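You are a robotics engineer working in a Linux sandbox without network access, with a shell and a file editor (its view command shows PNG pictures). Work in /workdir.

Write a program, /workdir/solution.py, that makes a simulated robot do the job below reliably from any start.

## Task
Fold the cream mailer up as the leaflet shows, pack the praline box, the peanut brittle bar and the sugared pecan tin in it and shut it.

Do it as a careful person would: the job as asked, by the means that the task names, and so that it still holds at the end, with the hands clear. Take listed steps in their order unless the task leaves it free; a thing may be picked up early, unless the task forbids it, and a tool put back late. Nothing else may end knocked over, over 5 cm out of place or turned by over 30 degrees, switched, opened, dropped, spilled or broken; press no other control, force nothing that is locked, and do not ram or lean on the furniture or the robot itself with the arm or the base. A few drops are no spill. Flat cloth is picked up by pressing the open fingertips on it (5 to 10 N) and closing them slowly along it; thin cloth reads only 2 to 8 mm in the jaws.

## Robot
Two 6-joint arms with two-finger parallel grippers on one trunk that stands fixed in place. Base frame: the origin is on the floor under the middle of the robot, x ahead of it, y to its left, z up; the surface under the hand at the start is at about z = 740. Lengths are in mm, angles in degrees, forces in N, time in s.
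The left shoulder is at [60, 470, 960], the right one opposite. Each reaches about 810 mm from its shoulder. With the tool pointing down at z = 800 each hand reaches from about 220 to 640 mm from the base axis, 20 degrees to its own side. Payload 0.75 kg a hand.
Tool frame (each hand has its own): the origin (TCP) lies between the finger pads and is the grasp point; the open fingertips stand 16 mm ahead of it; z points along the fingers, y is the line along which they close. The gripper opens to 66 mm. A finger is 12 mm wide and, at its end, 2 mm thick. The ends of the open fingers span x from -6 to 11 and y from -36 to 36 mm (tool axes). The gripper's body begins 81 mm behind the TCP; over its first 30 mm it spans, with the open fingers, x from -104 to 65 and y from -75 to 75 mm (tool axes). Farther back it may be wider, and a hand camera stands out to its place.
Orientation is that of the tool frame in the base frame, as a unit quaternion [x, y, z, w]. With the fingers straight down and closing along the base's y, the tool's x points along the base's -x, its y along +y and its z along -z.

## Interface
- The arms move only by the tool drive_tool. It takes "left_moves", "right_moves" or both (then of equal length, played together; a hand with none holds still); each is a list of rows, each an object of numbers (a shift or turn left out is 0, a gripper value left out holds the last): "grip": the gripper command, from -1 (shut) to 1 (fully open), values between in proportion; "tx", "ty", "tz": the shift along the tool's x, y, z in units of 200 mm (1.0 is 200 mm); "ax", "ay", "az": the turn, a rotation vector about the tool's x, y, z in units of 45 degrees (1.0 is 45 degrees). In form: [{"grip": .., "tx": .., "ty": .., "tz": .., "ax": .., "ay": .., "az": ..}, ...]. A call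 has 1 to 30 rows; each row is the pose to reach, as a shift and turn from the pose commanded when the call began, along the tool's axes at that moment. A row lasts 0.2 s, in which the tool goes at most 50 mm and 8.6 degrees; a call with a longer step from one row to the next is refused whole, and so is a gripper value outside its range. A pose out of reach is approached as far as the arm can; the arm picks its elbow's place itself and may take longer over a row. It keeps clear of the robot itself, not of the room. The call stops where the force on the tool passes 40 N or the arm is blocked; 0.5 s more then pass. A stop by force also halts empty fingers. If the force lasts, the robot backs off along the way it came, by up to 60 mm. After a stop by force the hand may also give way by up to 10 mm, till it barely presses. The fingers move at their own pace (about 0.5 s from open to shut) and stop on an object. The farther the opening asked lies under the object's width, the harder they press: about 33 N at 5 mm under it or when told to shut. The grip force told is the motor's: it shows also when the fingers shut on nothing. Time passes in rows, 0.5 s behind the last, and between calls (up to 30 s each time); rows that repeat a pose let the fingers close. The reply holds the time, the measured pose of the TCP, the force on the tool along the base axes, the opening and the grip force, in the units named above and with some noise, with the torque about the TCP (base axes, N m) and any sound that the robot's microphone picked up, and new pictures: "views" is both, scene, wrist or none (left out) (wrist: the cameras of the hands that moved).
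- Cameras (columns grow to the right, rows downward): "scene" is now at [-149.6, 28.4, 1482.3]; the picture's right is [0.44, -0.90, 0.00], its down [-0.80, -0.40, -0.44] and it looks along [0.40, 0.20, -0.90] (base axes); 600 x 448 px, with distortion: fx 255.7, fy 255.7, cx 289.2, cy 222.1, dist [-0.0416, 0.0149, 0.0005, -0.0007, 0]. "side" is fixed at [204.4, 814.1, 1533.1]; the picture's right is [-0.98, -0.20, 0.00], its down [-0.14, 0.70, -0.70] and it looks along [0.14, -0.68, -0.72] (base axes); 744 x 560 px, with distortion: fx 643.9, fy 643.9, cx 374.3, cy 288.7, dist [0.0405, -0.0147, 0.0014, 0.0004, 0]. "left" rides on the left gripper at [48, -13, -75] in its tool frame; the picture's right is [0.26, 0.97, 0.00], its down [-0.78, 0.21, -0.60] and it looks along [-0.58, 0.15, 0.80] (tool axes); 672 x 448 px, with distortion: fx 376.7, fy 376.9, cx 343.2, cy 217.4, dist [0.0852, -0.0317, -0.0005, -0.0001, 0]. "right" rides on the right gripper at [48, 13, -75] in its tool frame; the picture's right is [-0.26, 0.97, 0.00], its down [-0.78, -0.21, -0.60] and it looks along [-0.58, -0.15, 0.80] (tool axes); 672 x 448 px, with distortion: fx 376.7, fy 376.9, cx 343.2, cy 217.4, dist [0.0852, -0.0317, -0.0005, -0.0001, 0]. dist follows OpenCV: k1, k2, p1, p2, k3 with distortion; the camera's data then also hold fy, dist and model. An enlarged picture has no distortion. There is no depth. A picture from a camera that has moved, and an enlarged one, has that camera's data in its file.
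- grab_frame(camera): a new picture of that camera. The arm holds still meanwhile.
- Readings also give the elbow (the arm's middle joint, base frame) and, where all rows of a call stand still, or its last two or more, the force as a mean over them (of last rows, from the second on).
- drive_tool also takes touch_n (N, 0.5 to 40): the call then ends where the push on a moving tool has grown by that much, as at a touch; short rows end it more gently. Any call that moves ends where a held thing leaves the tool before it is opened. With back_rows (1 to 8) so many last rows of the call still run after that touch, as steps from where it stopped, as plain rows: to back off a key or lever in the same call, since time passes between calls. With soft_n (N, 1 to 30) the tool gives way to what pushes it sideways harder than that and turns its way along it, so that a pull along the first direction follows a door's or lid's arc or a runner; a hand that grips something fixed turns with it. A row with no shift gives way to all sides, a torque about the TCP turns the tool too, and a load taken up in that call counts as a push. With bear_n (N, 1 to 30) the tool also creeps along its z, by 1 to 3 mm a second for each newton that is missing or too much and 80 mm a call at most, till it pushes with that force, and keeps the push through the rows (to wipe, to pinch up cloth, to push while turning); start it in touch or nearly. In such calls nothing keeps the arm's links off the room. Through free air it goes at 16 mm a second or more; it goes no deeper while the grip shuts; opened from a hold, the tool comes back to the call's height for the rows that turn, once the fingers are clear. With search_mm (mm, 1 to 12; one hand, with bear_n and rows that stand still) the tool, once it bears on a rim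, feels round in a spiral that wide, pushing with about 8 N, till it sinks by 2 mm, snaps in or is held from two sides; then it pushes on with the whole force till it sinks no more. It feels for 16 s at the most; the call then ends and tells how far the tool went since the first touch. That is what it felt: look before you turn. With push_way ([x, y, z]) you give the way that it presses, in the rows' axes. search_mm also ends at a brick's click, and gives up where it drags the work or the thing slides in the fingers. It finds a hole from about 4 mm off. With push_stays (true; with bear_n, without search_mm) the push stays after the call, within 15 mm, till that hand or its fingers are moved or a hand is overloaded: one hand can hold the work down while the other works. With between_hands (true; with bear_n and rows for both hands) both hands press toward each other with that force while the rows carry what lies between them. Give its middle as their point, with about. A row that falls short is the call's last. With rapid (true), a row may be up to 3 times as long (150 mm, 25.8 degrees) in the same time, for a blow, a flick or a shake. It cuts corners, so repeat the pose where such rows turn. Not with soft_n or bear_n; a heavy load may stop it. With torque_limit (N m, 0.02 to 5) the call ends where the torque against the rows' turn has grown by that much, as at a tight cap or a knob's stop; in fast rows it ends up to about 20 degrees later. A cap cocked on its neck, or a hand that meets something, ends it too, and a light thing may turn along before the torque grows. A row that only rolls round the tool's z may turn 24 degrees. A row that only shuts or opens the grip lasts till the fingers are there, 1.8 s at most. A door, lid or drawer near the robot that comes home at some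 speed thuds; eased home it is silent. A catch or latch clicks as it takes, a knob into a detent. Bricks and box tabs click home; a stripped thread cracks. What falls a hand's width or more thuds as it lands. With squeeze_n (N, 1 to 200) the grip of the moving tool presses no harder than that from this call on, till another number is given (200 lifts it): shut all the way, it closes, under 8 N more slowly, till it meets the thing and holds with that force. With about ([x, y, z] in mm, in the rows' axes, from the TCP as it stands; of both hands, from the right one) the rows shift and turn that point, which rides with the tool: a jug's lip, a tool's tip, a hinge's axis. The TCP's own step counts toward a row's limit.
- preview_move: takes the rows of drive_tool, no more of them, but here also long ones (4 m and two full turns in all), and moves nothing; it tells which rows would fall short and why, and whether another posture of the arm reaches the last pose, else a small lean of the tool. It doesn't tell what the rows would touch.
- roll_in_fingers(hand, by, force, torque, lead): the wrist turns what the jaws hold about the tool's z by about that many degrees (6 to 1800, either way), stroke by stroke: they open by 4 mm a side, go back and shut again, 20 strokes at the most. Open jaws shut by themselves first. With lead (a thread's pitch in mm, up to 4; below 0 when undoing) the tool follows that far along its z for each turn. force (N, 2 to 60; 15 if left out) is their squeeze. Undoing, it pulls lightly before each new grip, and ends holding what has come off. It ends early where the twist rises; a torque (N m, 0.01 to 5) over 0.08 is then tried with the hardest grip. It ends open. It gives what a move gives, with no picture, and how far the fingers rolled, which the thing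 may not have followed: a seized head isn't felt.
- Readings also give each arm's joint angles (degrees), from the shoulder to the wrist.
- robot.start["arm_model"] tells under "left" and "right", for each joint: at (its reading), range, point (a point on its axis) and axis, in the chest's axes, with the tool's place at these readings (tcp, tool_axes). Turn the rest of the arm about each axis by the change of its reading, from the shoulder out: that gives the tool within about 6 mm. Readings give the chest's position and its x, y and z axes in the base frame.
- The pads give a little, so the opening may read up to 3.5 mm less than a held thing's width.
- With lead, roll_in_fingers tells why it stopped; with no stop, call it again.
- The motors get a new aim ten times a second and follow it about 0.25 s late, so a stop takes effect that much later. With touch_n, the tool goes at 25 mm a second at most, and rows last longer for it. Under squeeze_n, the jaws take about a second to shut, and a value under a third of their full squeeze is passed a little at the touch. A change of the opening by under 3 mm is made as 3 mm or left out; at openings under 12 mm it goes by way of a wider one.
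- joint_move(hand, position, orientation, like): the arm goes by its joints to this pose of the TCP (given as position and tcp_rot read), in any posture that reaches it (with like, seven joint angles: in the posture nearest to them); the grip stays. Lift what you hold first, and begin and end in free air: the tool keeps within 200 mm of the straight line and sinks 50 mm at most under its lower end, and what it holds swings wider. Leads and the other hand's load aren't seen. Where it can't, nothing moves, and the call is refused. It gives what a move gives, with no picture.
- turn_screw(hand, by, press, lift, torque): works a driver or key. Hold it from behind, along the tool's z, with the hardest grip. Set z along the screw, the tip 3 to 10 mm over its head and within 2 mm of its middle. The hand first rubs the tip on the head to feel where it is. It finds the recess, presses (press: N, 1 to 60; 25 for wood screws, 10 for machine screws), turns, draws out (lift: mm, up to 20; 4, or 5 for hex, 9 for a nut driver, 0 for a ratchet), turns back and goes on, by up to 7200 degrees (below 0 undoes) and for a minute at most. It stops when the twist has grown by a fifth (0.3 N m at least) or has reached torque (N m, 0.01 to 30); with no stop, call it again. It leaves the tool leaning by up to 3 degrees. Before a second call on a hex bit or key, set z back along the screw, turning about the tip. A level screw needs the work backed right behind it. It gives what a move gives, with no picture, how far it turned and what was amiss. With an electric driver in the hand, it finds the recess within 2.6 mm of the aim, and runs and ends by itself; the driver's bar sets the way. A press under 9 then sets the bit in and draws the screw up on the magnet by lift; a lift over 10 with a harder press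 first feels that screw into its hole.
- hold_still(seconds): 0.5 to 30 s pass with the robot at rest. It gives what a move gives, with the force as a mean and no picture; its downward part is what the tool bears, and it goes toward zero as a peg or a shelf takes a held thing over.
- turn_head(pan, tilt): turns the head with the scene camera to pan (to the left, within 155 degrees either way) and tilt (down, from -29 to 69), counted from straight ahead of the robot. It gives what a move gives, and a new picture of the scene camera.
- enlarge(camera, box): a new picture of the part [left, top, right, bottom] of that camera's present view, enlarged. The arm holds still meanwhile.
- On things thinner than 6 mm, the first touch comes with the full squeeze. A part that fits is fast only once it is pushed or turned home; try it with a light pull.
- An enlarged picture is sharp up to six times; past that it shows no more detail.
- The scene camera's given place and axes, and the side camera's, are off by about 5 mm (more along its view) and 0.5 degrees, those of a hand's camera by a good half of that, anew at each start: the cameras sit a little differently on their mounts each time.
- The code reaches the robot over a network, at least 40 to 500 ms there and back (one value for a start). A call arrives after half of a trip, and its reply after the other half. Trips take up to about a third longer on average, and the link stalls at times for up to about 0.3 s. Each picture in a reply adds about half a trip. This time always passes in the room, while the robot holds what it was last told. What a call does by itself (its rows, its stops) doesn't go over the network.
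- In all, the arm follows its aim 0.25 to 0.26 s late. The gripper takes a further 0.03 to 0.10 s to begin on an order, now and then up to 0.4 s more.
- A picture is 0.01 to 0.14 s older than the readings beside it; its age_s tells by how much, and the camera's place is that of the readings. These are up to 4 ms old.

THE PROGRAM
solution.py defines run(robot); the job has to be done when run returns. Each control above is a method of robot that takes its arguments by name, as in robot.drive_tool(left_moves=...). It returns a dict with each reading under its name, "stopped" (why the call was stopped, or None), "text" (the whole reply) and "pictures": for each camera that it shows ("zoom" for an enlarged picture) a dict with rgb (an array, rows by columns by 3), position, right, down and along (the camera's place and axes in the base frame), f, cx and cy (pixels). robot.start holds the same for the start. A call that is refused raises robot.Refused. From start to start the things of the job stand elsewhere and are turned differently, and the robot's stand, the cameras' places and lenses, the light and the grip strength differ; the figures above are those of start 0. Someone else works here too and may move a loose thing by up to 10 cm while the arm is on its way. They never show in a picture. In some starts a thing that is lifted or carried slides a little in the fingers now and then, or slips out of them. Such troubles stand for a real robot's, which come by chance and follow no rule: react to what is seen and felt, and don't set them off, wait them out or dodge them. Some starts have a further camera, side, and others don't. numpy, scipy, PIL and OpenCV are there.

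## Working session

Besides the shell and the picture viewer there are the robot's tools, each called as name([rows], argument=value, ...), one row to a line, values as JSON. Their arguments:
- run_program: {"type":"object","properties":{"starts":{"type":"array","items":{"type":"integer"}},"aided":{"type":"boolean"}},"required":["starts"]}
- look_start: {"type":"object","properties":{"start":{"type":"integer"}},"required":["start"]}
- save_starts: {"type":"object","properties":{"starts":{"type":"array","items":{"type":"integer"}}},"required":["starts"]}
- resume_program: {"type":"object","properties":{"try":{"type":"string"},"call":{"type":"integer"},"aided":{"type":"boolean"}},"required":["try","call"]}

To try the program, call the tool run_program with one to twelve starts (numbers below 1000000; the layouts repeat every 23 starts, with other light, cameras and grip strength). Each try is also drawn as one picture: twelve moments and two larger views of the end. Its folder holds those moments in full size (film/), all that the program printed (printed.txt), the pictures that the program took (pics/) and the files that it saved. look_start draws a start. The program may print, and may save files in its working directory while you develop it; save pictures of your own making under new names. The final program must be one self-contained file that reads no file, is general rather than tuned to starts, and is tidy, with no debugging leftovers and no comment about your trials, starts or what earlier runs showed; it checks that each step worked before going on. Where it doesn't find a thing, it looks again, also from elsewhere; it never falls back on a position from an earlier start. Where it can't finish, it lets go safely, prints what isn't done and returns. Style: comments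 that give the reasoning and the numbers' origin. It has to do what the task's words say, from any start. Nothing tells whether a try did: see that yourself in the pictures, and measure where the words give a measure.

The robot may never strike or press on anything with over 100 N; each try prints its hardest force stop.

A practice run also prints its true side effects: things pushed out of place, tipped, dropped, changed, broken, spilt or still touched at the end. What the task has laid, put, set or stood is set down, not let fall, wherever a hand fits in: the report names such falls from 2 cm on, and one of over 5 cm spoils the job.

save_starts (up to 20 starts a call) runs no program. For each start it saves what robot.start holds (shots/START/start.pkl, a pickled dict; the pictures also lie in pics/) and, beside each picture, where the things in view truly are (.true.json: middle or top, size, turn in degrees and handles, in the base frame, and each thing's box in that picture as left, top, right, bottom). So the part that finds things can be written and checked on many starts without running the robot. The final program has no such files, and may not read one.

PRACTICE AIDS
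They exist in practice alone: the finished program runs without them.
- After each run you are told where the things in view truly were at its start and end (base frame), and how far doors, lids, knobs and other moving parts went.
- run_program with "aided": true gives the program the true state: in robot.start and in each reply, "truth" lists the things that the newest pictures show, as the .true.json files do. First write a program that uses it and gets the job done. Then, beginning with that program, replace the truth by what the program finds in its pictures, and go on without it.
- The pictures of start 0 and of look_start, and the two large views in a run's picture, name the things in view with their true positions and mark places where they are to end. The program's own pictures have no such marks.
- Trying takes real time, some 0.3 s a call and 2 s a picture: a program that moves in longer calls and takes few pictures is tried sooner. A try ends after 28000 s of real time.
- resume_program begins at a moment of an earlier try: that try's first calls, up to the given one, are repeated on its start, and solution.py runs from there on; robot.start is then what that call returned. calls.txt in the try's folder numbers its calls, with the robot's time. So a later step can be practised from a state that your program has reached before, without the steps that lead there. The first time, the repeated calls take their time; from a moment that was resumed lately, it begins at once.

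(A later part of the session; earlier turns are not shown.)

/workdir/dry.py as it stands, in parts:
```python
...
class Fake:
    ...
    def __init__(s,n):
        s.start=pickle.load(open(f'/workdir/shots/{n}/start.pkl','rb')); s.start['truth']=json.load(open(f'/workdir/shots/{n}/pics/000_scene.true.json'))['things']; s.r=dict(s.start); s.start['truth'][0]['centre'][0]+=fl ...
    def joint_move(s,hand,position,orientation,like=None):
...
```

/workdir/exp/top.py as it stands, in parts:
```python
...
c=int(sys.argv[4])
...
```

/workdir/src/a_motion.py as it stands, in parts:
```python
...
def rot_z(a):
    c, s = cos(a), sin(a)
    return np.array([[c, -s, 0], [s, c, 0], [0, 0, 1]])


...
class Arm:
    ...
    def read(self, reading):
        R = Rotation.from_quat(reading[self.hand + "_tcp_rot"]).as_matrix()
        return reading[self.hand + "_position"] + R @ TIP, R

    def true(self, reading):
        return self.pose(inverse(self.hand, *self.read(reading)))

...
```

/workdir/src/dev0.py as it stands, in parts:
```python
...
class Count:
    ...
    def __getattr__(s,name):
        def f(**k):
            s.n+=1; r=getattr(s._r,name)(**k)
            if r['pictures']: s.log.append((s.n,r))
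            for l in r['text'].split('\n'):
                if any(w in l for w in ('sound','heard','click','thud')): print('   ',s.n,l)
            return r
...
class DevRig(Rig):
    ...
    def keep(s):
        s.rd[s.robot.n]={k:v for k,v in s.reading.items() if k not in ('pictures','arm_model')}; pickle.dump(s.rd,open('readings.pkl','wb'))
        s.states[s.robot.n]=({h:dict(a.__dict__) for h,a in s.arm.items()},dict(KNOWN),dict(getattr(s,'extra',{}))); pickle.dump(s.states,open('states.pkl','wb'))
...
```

View /workdir/tmp/a.png

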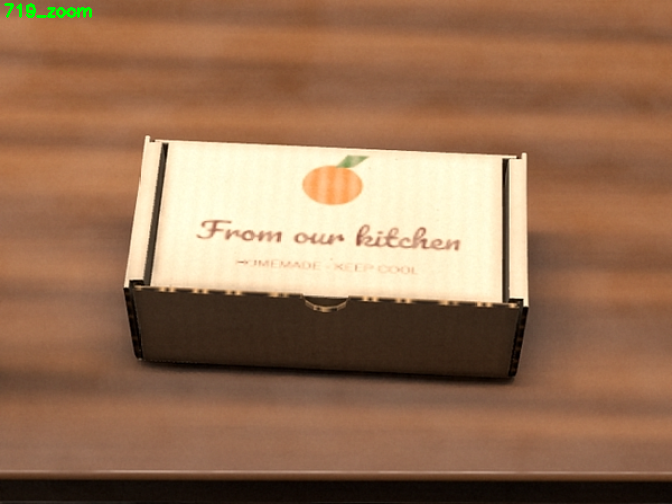

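```bash
cd /workdir
python3 - <<'E'
import cv2,numpy as np,pickle
ims=[]
for n in range(23):
    im=cv2.imread(f'shots/{n}/pics/000_scene.png'); im=cv2.resize(im,(400,299),interpolation=cv2.INTER_AREA); cv2.putText(im,str(n),(3,18),0,.7,(0,255,0),2); ims.append(im)
    s=pickle.load(open(f'shots/{n}/start.pkl','rb'))
    if n<6 or n in(15,16,18): print(n,s['chest position'],np.round(s['chest axes'][0],4),s['head pan, tilt'],list(s['pictures']),s['pictures']['scene']['rgb'].shape,round(s['pictures']['scene']['f']),s['arm_model']['left']['joints'][0]['point'] if 'joints' in s['arm_model']['left'] else list(s['arm_model']['left'])[:3])
ims.append(ims[0]*0)
cv2.imwrite('tmp/a.png',np.vstack([np.hstack(ims[i:i+4]) for i in range(0,12,4)]))
cv2.imwrite('tmp/b.png',np.vstack([np.hstack(ims[i:i+4]) for i in range(12,24,4)]))
print(s.keys(), {k:v for k,v in s['pictures']['scene'].items() if k!='rgb'})
E
cat exp/flat.py
```

```text
0 [-0.0, 0.1, 960.1] [ 1.e+00 -4.e-04  0.e+00] [26.3, 63.6] ['scene', 'right', 'left', 'side'] (448, 600, 3) 256 ['at', 'range', 'point']
1 [-0.0, -0.0, 960.1] [ 1.e+00 -4.e-04  0.e+00] [1.0, 64.1] ['scene', 'right', 'left', 'side'] (448, 600, 3) 274 ['at', 'range', 'point']
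2 [0.1, 0.0, 960.1] [1. 0. 0.] [9.0, 52.3] ['scene', 'right', 'left', 'side'] (448, 600, 3) 318 ['at', 'range', 'point']
3 [-0.1, 0.0, 960.1] [ 1.e+00 -4.e-04  0.e+00] [8.8, 45.2] ['scene', 'right', 'left', 'side'] (448, 600, 3) 325 ['at', 'range', 'point']
4 [0.0, 0.0, 960.0] [1. 0. 0.] [4.0, 47.5] ['scene', 'right', 'left', 'side'] (448, 600, 3) 266 ['at', 'range', 'point']
5 [0.0, -0.0, 959.9] [ 1.e+00 -4.e-04  0.e+00] [-11.6, 53.0] ['scene', 'right', 'left', 'side'] (448, 600, 3) 315 ['at', 'range', 'point']
15 [-0.0, -0.0, 960.0] [ 1.e+00 -4.e-04  0.e+00] [-2.2, 65.9] ['scene', 'right', 'left', 'side'] (448, 600, 3) 244 ['at', 'range', 'point']
16 [-0.1, 0.0, 959.9] [1. 0. 0.] [10.1, 64.6] ['scene', 'right', 'left', 'side'] (448, 600, 3) 263 ['at', 'range', 'point']
18 [0.1, 0.1, 960.2] [ 1.e+00 -4.e-04  0.e+00] [-18.8, 53.5] ['scene', 'right', 'left', 'side'] (448, 600, 3) 248 ['at', 'range', 'point']
dict_keys(['stopped', 'text', 't', 'left_position', 'left_tcp_rot', 'left_contact_force', 'left_torque', 'left_width', 'left_grasp_force', 'left_joint angles', 'left_elbow', 'right_position', 'right_tcp_rot', 'right_contact_force', 'right_torque', 'right_width', 'right_grasp_force', 'right_joint angles', 'right_elbow', 'chest position', 'chest axes', 'head pan, tilt', 'pictures', 'arm_model']) {'position': array([-138.3,   -8.9, 1487.3]), 'right': array([-0.1301, -0.9915,  0.    ]), 'down': array([-0.8524,  0.1118, -0.5107]), 'along': array([ 0.5064, -0.0664, -0.8597]), 'f': 323.7, 'cx': 289.2, 'cy': 222.1, 'fy': 323.6, 'dist': array([-0.0416,  0.0149,  0.0005, -0.0007,  0.    ]), 'model': 'radial', 'age_s': 0.033}
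from scipy.optimize import least_squares
HALF=[(0,-95.6),(5.3,-97),(9.3,-101),(10.7,-106.3),(89.8,-106.3),(89.8,-104.6),(104,-103.2),(128.3,-88),(128.3,-50.5),(124.5,-46.7),(89.8,-46.7),(89.8,-44),(93.3,-44),(97,-45.3),(155.7,-45.3),(155.7,-41),(163.1,-41),(222,-38),(222,-10),(225,-8),
 (225,8),(222,10),(222,38),(163.1,41),(155.7,41),(155.7,45.3),(97,45.3),(93.3,44),(89.8,44),(89.8,46.7),(124.5,46.7),(128.3,50.5),(128.3,89),(104,104.2),(89.8,105.6),(89.8,107.3),(82.1,107.3),(82.1,110),(91,111),(100,114.2),(109,119.5),(118,126.8),(126.5,135.6),(135,146),(135,166.5),(82.1,185.3),(82.1,191.8),(77,191.8),(77,225),(75.3,234),(70.2,241.6),(62.6,246.7),(53.6,248.4),(0,248.4)]
OUT=np.array(HALF+[(-x,y) for x,y in HALF[-2:0:-1]])
def sdf_of(poly):
    m=np.zeros((2400,2800),np.uint8); cv2.fillPoly(m,[np.round((poly+[350,230])*4*16).astype(np.int32)],1,shift=4)
    return (cv2.distanceTransform(1-m,cv2.DIST_L2,0)-cv2.distanceTransform(m,cv2.DIST_L2,0))/4
SDF=cv2.GaussianBlur(sdf_of(OUT),(0,0),1.5).astype(float)
from scipy.ndimage import map_coordinates
def sdf(P): return map_coordinates(SDF,[(P[:,1]+230)*4,(P[:,0]+350)*4],order=1,mode='nearest')
def rays(p,uv):
    K=np.array([[p['f'],0,p['cx']],[0,p.get('fy',p['f']),p['cy']],[0,0,1]])
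    n=cv2.undistortPoints(np.asarray(uv,float).reshape(-1,1,2),K,np.array(p.get('dist',np.zeros(5)),float)).reshape(-1,2)
    return np.c_[n,np.ones(len(n))]
def camR(p): return Rot.from_matrix(np.c_[p['right'],p['down'],p['along']]).as_matrix()
def rim(p):
    im=cv2.GaussianBlur(p['rgb'].astype('f4'),(0,0),.7); b=im[...,1:].mean(2)
    hi=np.percentile(b,98); m=(b>hi*.72).astype('u1')
    m=cv2.morphologyEx(m,cv2.MORPH_OPEN,np.ones((3,3),'u1'))
    dark=cv2.dilate(cv2.morphologyEx((im[...,0]<60).astype('u1'),cv2.MORPH_OPEN,np.ones((7,7),'u1')),np.ones((9,9),'u1'))
    cs=[c[:,0] for c in cv2.findContours(m,cv2.RETR_EXTERNAL,cv2.CHAIN_APPROX_NONE)[0] if len(c)>80]
    if not cs: return np.zeros((0,2))
    c=np.vstack(cs)[::2]; H,W=m.shape
    c=c[(c[:,0]>4)&(c[:,1]>4)&(c[:,0]<W-5)&(c[:,1]<H-5)]; c=c[dark[c[:,1],c[:,0]]==0]
    gb=cv2.GaussianBlur(b,(0,0),1.2); n=np.c_[cv2.Sobel(gb,-1,1,0)[c[:,1],c[:,0]],cv2.Sobel(gb,-1,0,1)[c[:,1],c[:,0]]]; n/=-np.linalg.norm(n,axis=1)[:,None]+1e-9
    t=np.arange(-3,4.01,.25); q=c[:,None]+n[:,None]*t[:,None]; v=map_coordinates(b,[q[...,1],q[...,0]],order=1); g=np.clip(-np.diff(v,axis=1),0,None)**2+1e-9
    return c+n*((g@(t[1:]-.125))/g.sum(1))[:,None]
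def fit(p,C,yaw,off=.5):
    uv=rim(p); d=rays(p,uv+off); R0=camR(p); M=Rz(yaw)
    def pts(x):
        w=d@(rot(x[:3])@R0).T; o=p['position']+x[3:6]; s=(743-o[2])/np.minimum(w[:,2],-.05)
        return (o+w*s[:,None]-C)@M,s
    def res(x,sc):
        P,s=pts(x); e=sdf(P)/s*p['f']-x[6]; return np.r_[e/np.sqrt(e*e+sc*sc),x[:3]/4,x[3:6]/15,x[6]]
    best=None
    for sch in ((40,20,8,3,1.2),(12,5,1.2)):
        x=np.zeros(7)
        for sc in sch: o=least_squares(res,x,args=(sc,),diff_step=None,method='lm'); x=o.x
        if best is None or o.cost<best.cost: best=o
    o=best; P,s=pts(o.x); e=sdf(P)/s*p['f']-o.x[6]; ok=np.abs(e)<1.2
    return o.x,ok.sum(),len(ok),e[ok].std(),P,np.sqrt(np.diag(np.linalg.inv(o.jac.T@o.jac)))
```

View /workdir/tmp/a.png

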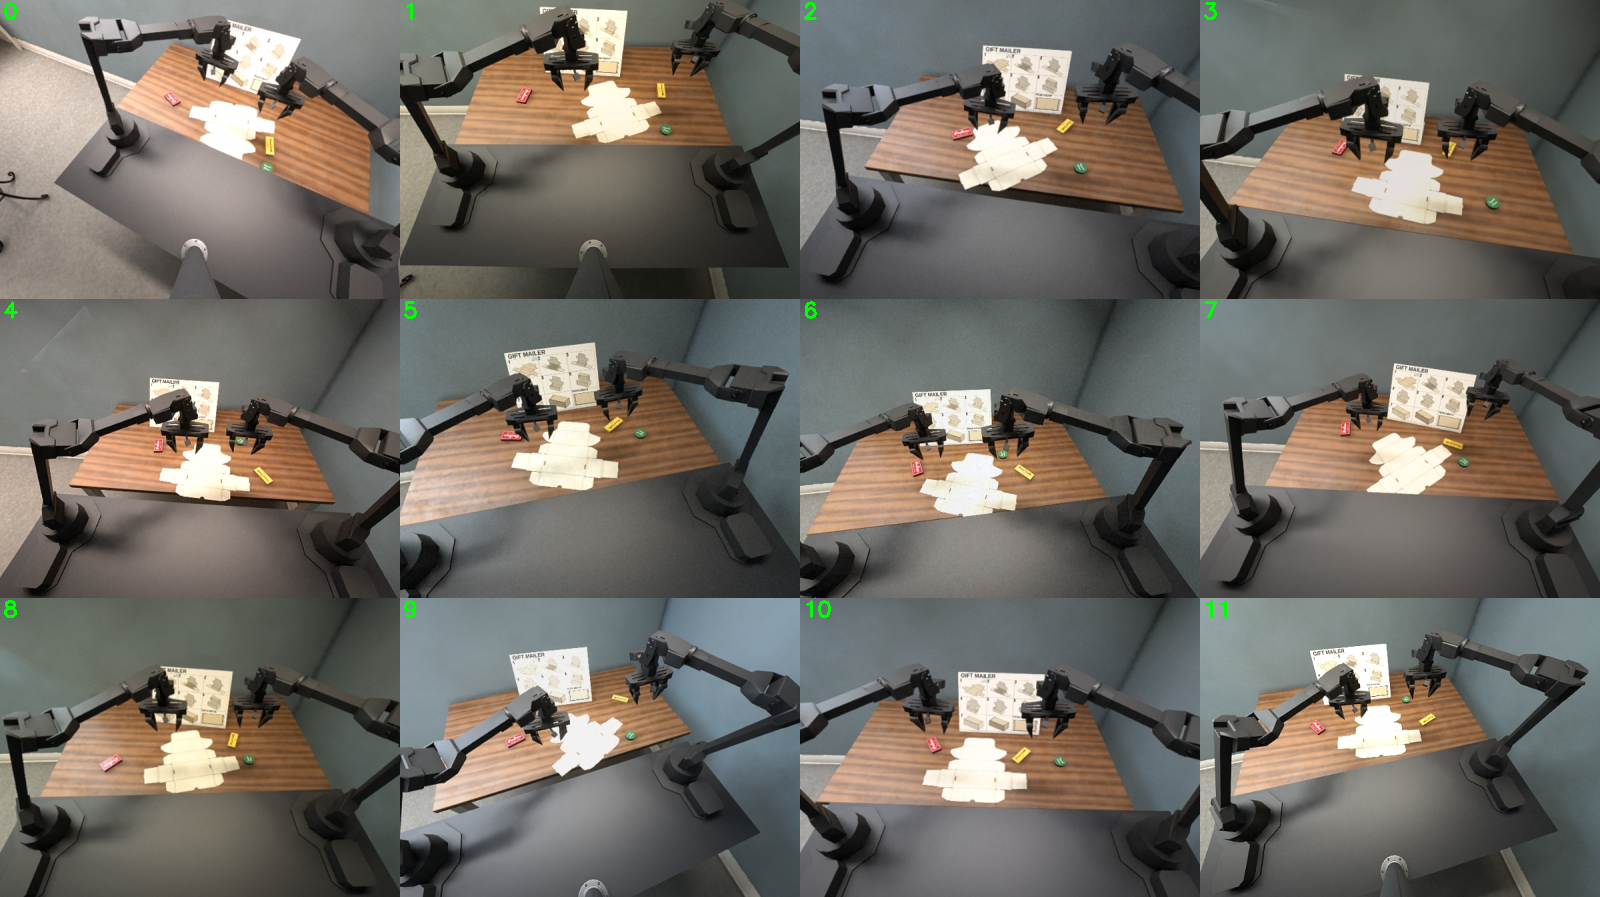

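View /workdir/tmp/b.png

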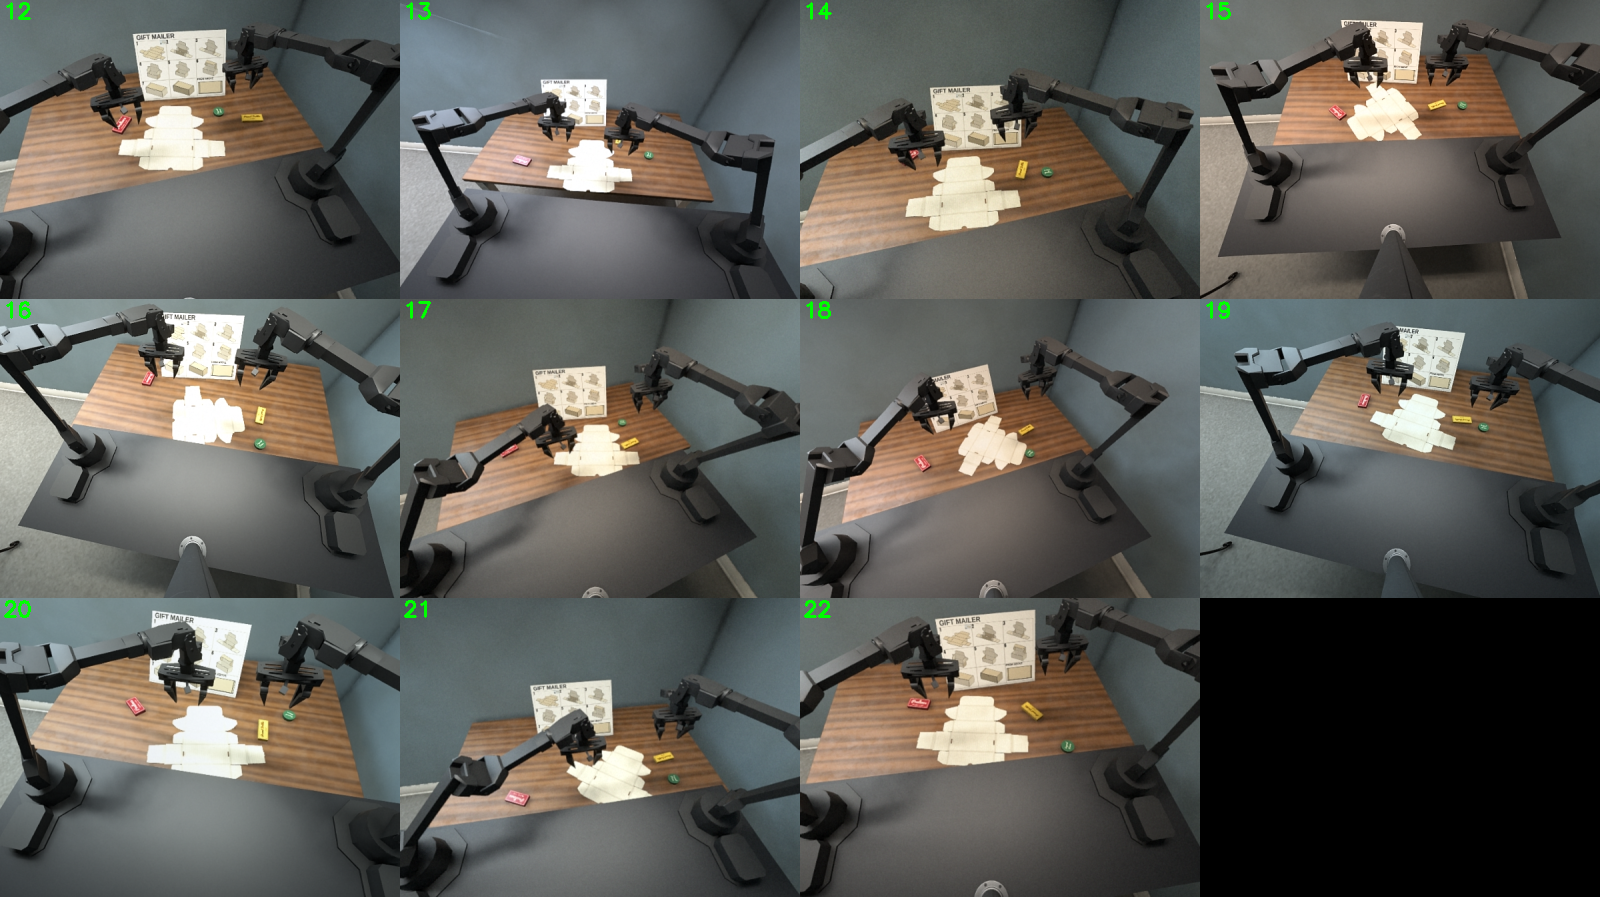

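```bash
cd /workdir && ls exp tmp; grep -l "calib\|offsets\|least_squares" exp/*.py; cat exp/e19.py; cat exp/top.py
```

```text
exp:
boxtrace.py
e1.py
e10.py
e11.py
e12.py
e13.py
e14.py
e15.py
e16.py
e17.py
e18.py
e19.py
e2.py
e20.py
e21.py
e22.py
e23.py
e24.py
e3.py
e4.py
e5.py
e6.py
e7.py
e8.py
e9.py
flat.py
give.py
o1.py
opt.py
top.py
trace.py

tmp:
a.png
b.png
d.py
fits.pkl
give.npy
log.pkl
o1.py
readings.pkl
states.pkl
exp/flat.py
def run(robot):
    g=begin(robot)
    goal=Mailer([394,0,740],rot_z(-90))
    g.move('right',g.way([200,0,100]))
    for i in range(2):
        g.drag('right',goal); g.look('dragged')
    g.leave('right',50)
    g.bend_back('left')
    g.fold_front('left')
    if DRY: g.box=g.box.folded({'front':85})
    g.fold_back('left')
import pickle,json,sys,cv2,numpy as np
def top(p,s=0.45,x0=120,x1=860,y0=-620,y1=620,z=740):
    xs=np.arange(x1,x0,-1/s); ys=np.arange(y1,y0,-1/s); P=np.stack(np.meshgrid(xs,ys,indexing='ij')+(np.full((len(xs),len(ys)),z),),-1)
    d=P-p['position']; c=np.stack([d@p['right'],d@p['down'],d@p['along']],-1)
    uv=cv2.projectPoints(c.reshape(-1,3),np.zeros(3),np.zeros(3),np.array([[p['f'],0,p['cx']],[0,p.get('fy',p['f']),p['cy']],[0,0,1]]),np.array(p.get('dist',[0]*5),float))[0].reshape(len(xs),len(ys),2).astype('f')
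    im=cv2.remap(p['rgb'][...,::-1].copy(),uv[...,0],uv[...,1],cv2.INTER_CUBIC)
    for x in (180,600,700): cv2.line(im,(0,int((x1-x)*s)),(30,int((x1-x)*s)),(0,255,0)); cv2.line(im,(len(ys)//2-8,int((x1-x)*s)),(len(ys)//2+8,int((x1-x)*s)),(0,0,255))
    return im
ims=[]
for n in eval(sys.argv[1]):
    st=pickle.load(open(f'shots/{n}/start.pkl','rb')); im=top(st['pictures'][sys.argv[2]],float(sys.argv[3])); cv2.putText(im,str(n),(35,18),0,.7,(0,255,0),2); ims.append(im)
c=int(sys.argv[4])
while len(ims)%c: ims.append(ims[0]*0)
cv2.imwrite('tmp/a.png',np.vstack([np.hstack(ims[i:i+c]) for i in range(0,len(ims),c)]))
```

```bash
cd /workdir && for f in exp/cal*.py; do echo "== $f"; cat $f; done 2>/dev/null | head -120; ls runs/00[3-9]*/ | head -60
```

```text
== exp/cal*.py
runs/003_start4/:
calls.txt
film.png
printed.txt
solution.py

runs/004_start4/:
calls.txt
film.png
log.pkl
printed.txt
solution.py

runs/005_start4/:
calls.txt
film.png
printed.txt
solution.py

runs/006_start4/:
calls.txt
film.png
log.pkl
printed.txt
solution.py

runs/007_start4/:
calls.txt
film.png
printed.txt
solution.py

runs/008_start4/:
calls.txt
film
film.png
pics
printed.txt
solution.py

runs/009_start4/:
calls.txt
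film
film.png
log.pkl
pics
printed.txt
solution.py
```

```bash
cd /workdir && python3 - <<'E'
import cv2,numpy as np,pickle
from scipy.spatial.transform import Rotation as Ro
ims=[]
for n in (0,1,4,5,8,12):
  for h in ('left','right'):
    s=pickle.load(open(f'shots/{n}/start.pkl','rb')); p=s['pictures'][h]
    im=p['rgb'][...,::-1].copy()
    R=Ro.from_quat(s[h+'_tcp_rot']).as_matrix(); C=np.c_[p['right'],p['down'],p['along']]
    print(n,h,im.shape,p['f'],p['cx'],p['cy'],np.round((p['position']-s[h+'_position'])@R,1),np.round(Ro.from_matrix(R.T@C).as_rotvec(degrees=True),1))
    K=np.array([[p['f'],0,p['cx']],[0,p['fy'],p['cy']],[0,0,1]])
    for y in (-33,33):
      for x in (-3,8):
        P=(s[h+'_position']+R@[x,y,15]-p['position'])@C
        u=cv2.projectPoints(P[None],np.zeros(3),np.zeros(3),K,p['dist'])[0][0,0]; cv2.circle(im,tuple(np.round(u).astype(int)),2,(0,255,0),-1)
    ims.append(cv2.resize(im,(448,299),interpolation=cv2.INTER_AREA))
cv2.imwrite('tmp/a.png',np.vstack([np.hstack(ims[i:i+4]) for i in range(0,12,4)]))
print(cv2.imread('runs/057_start4/pics/719_zoom.png').shape)
E
cat runs/057_start4/pics/719_zoom.json | head -50
```

```text
0 left (448, 672, 3) 376.7 343.2 217.4 [ 48.  -12.7 -75.2] [-31.2 -24.1  72.3]
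0 right (448, 672, 3) 376.7 343.2 217.4 [ 48.3  12.1 -74.7] [-25.7 -33.3 100.7]
1 left (448, 672, 3) 376.7 343.2 217.4 [ 47.8 -13.5 -75.2] [-31.2 -23.9  72.5]
1 right (448, 672, 3) 376.7 343.2 217.4 [ 49.2  12.2 -74.9] [-25.7 -33.3 100.9]
4 left (448, 672, 3) 376.7 343.2 217.4 [ 47.7 -13.  -75.1] [-31.1 -24.   72.4]
4 right (448, 672, 3) 376.7 343.2 217.4 [ 48.5  12.1 -74.9] [-25.6 -33.3 100.8]
5 left (448, 672, 3) 376.7 343.2 217.4 [ 48.4 -12.7 -75.2] [-31.1 -23.9  72.4]
5 right (448, 672, 3) 376.7 343.2 217.4 [ 48.   13.2 -74.7] [-25.8 -33.3 100.8]
8 left (448, 672, 3) 376.7 343.2 217.4 [ 47.8 -12.9 -75.1] [-31.2 -24.1  72.3]
8 right (448, 672, 3) 376.7 343.2 217.4 [ 48.3  11.7 -74.9] [-25.8 -33.4 100.6]
12 left (448, 672, 3) 376.7 343.2 217.4 [ 48.4 -12.  -75.4] [-31.2 -24.1  72.4]
12 right (448, 672, 3) 376.7 343.2 217.4 [ 47.6  13.2 -75. ] [-25.8 -33.4 100.8]
(447, 600, 3)
{"position": [-132.8, -0.1, 1492.7], "right": [-0.0007, -1.0, 0.0], "down": [-0.8188, 0.0005, -0.5741], "along": [0.5741, -0.0004, -0.8188], "f": 1600.5, "cx": 300.9, "cy": 236.2, "age_s": 0.022}
```

View /workdir/tmp/a.png

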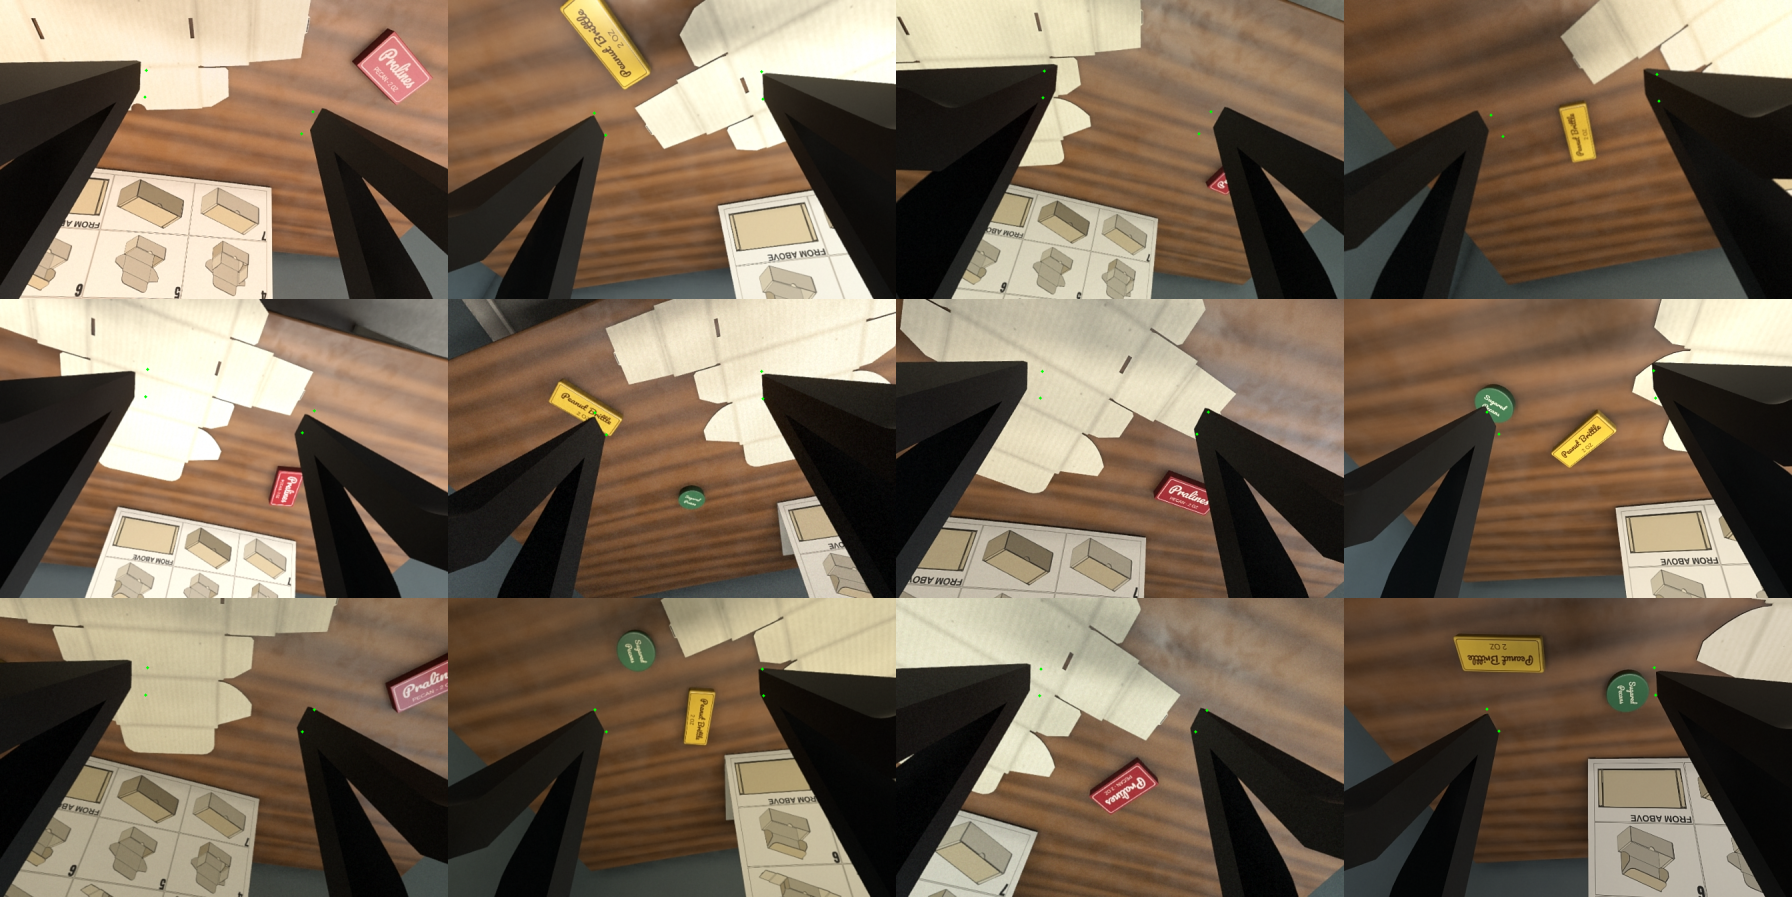

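```bash
cd /workdir
python3 - <<'E'
import cv2,numpy as np,pickle,json
exec(open('src/a_motion.py').read())
def px(p,P):
    C=np.c_[p['right'],p['down'],p['along']]; K=np.array([[p['f'],0,p['cx']],[0,p.get('fy',p['f']),p['cy']],[0,0,1]])
    return cv2.projectPoints((np.array(P,float)-p['position'])@C,np.zeros(3),np.zeros(3),K,p['dist'])[0][:,0]
for n in range(0,23,2):
    s=pickle.load(open(f'shots/{n}/start.pkl','rb')); p=s['pictures']['scene']; T={t['name']:t for t in json.load(open(f'shots/{n}/pics/000_scene.true.json'))['things']}
    hsv=cv2.cvtColor(p['rgb'],cv2.COLOR_RGB2HSV_FULL); o=f'{n:2d}'
    for k in ('cream mailer','praline box','peanut brittle bar','sugared pecan tin','wood'):
        if k=='wood': P=np.array([[x,y,740] for x in range(300,600,20) for y in (-400,-350,350,400)])
        elif k not in T: o+=' | none'; continue
        else: t=T[k]; P=np.array([np.array(t['centre'])+[0,0,8]+rot_z(t['yaw'])@[a*t['size'][0],b*t['size'][1],0] for a in np.linspace(-.3,.3,7) for b in np.linspace(-.3,.3,7)])
        uv=np.clip(np.round(px(p,P)).astype(int),0,[599,447]); c=np.median(p['rgb'][uv[:,1],uv[:,0]],0); h=cv2.cvtColor(c[None,None].astype('u1'),cv2.COLOR_RGB2HSV_FULL)[0,0]
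        o+=f" | {c.astype(int)} h{h[0]*360/256:3.0f} s{h[1]/255:.2f}"
    print(o)
E
python3 exp/top.py "[20,21,8,22,6,16,0,18,13]" scene 0.42 3
```

```text
Traceback (most recent call last):
  File "<stdin>", line 14, in <module>
OverflowError: Python integer 360 out of bounds for uint8
```

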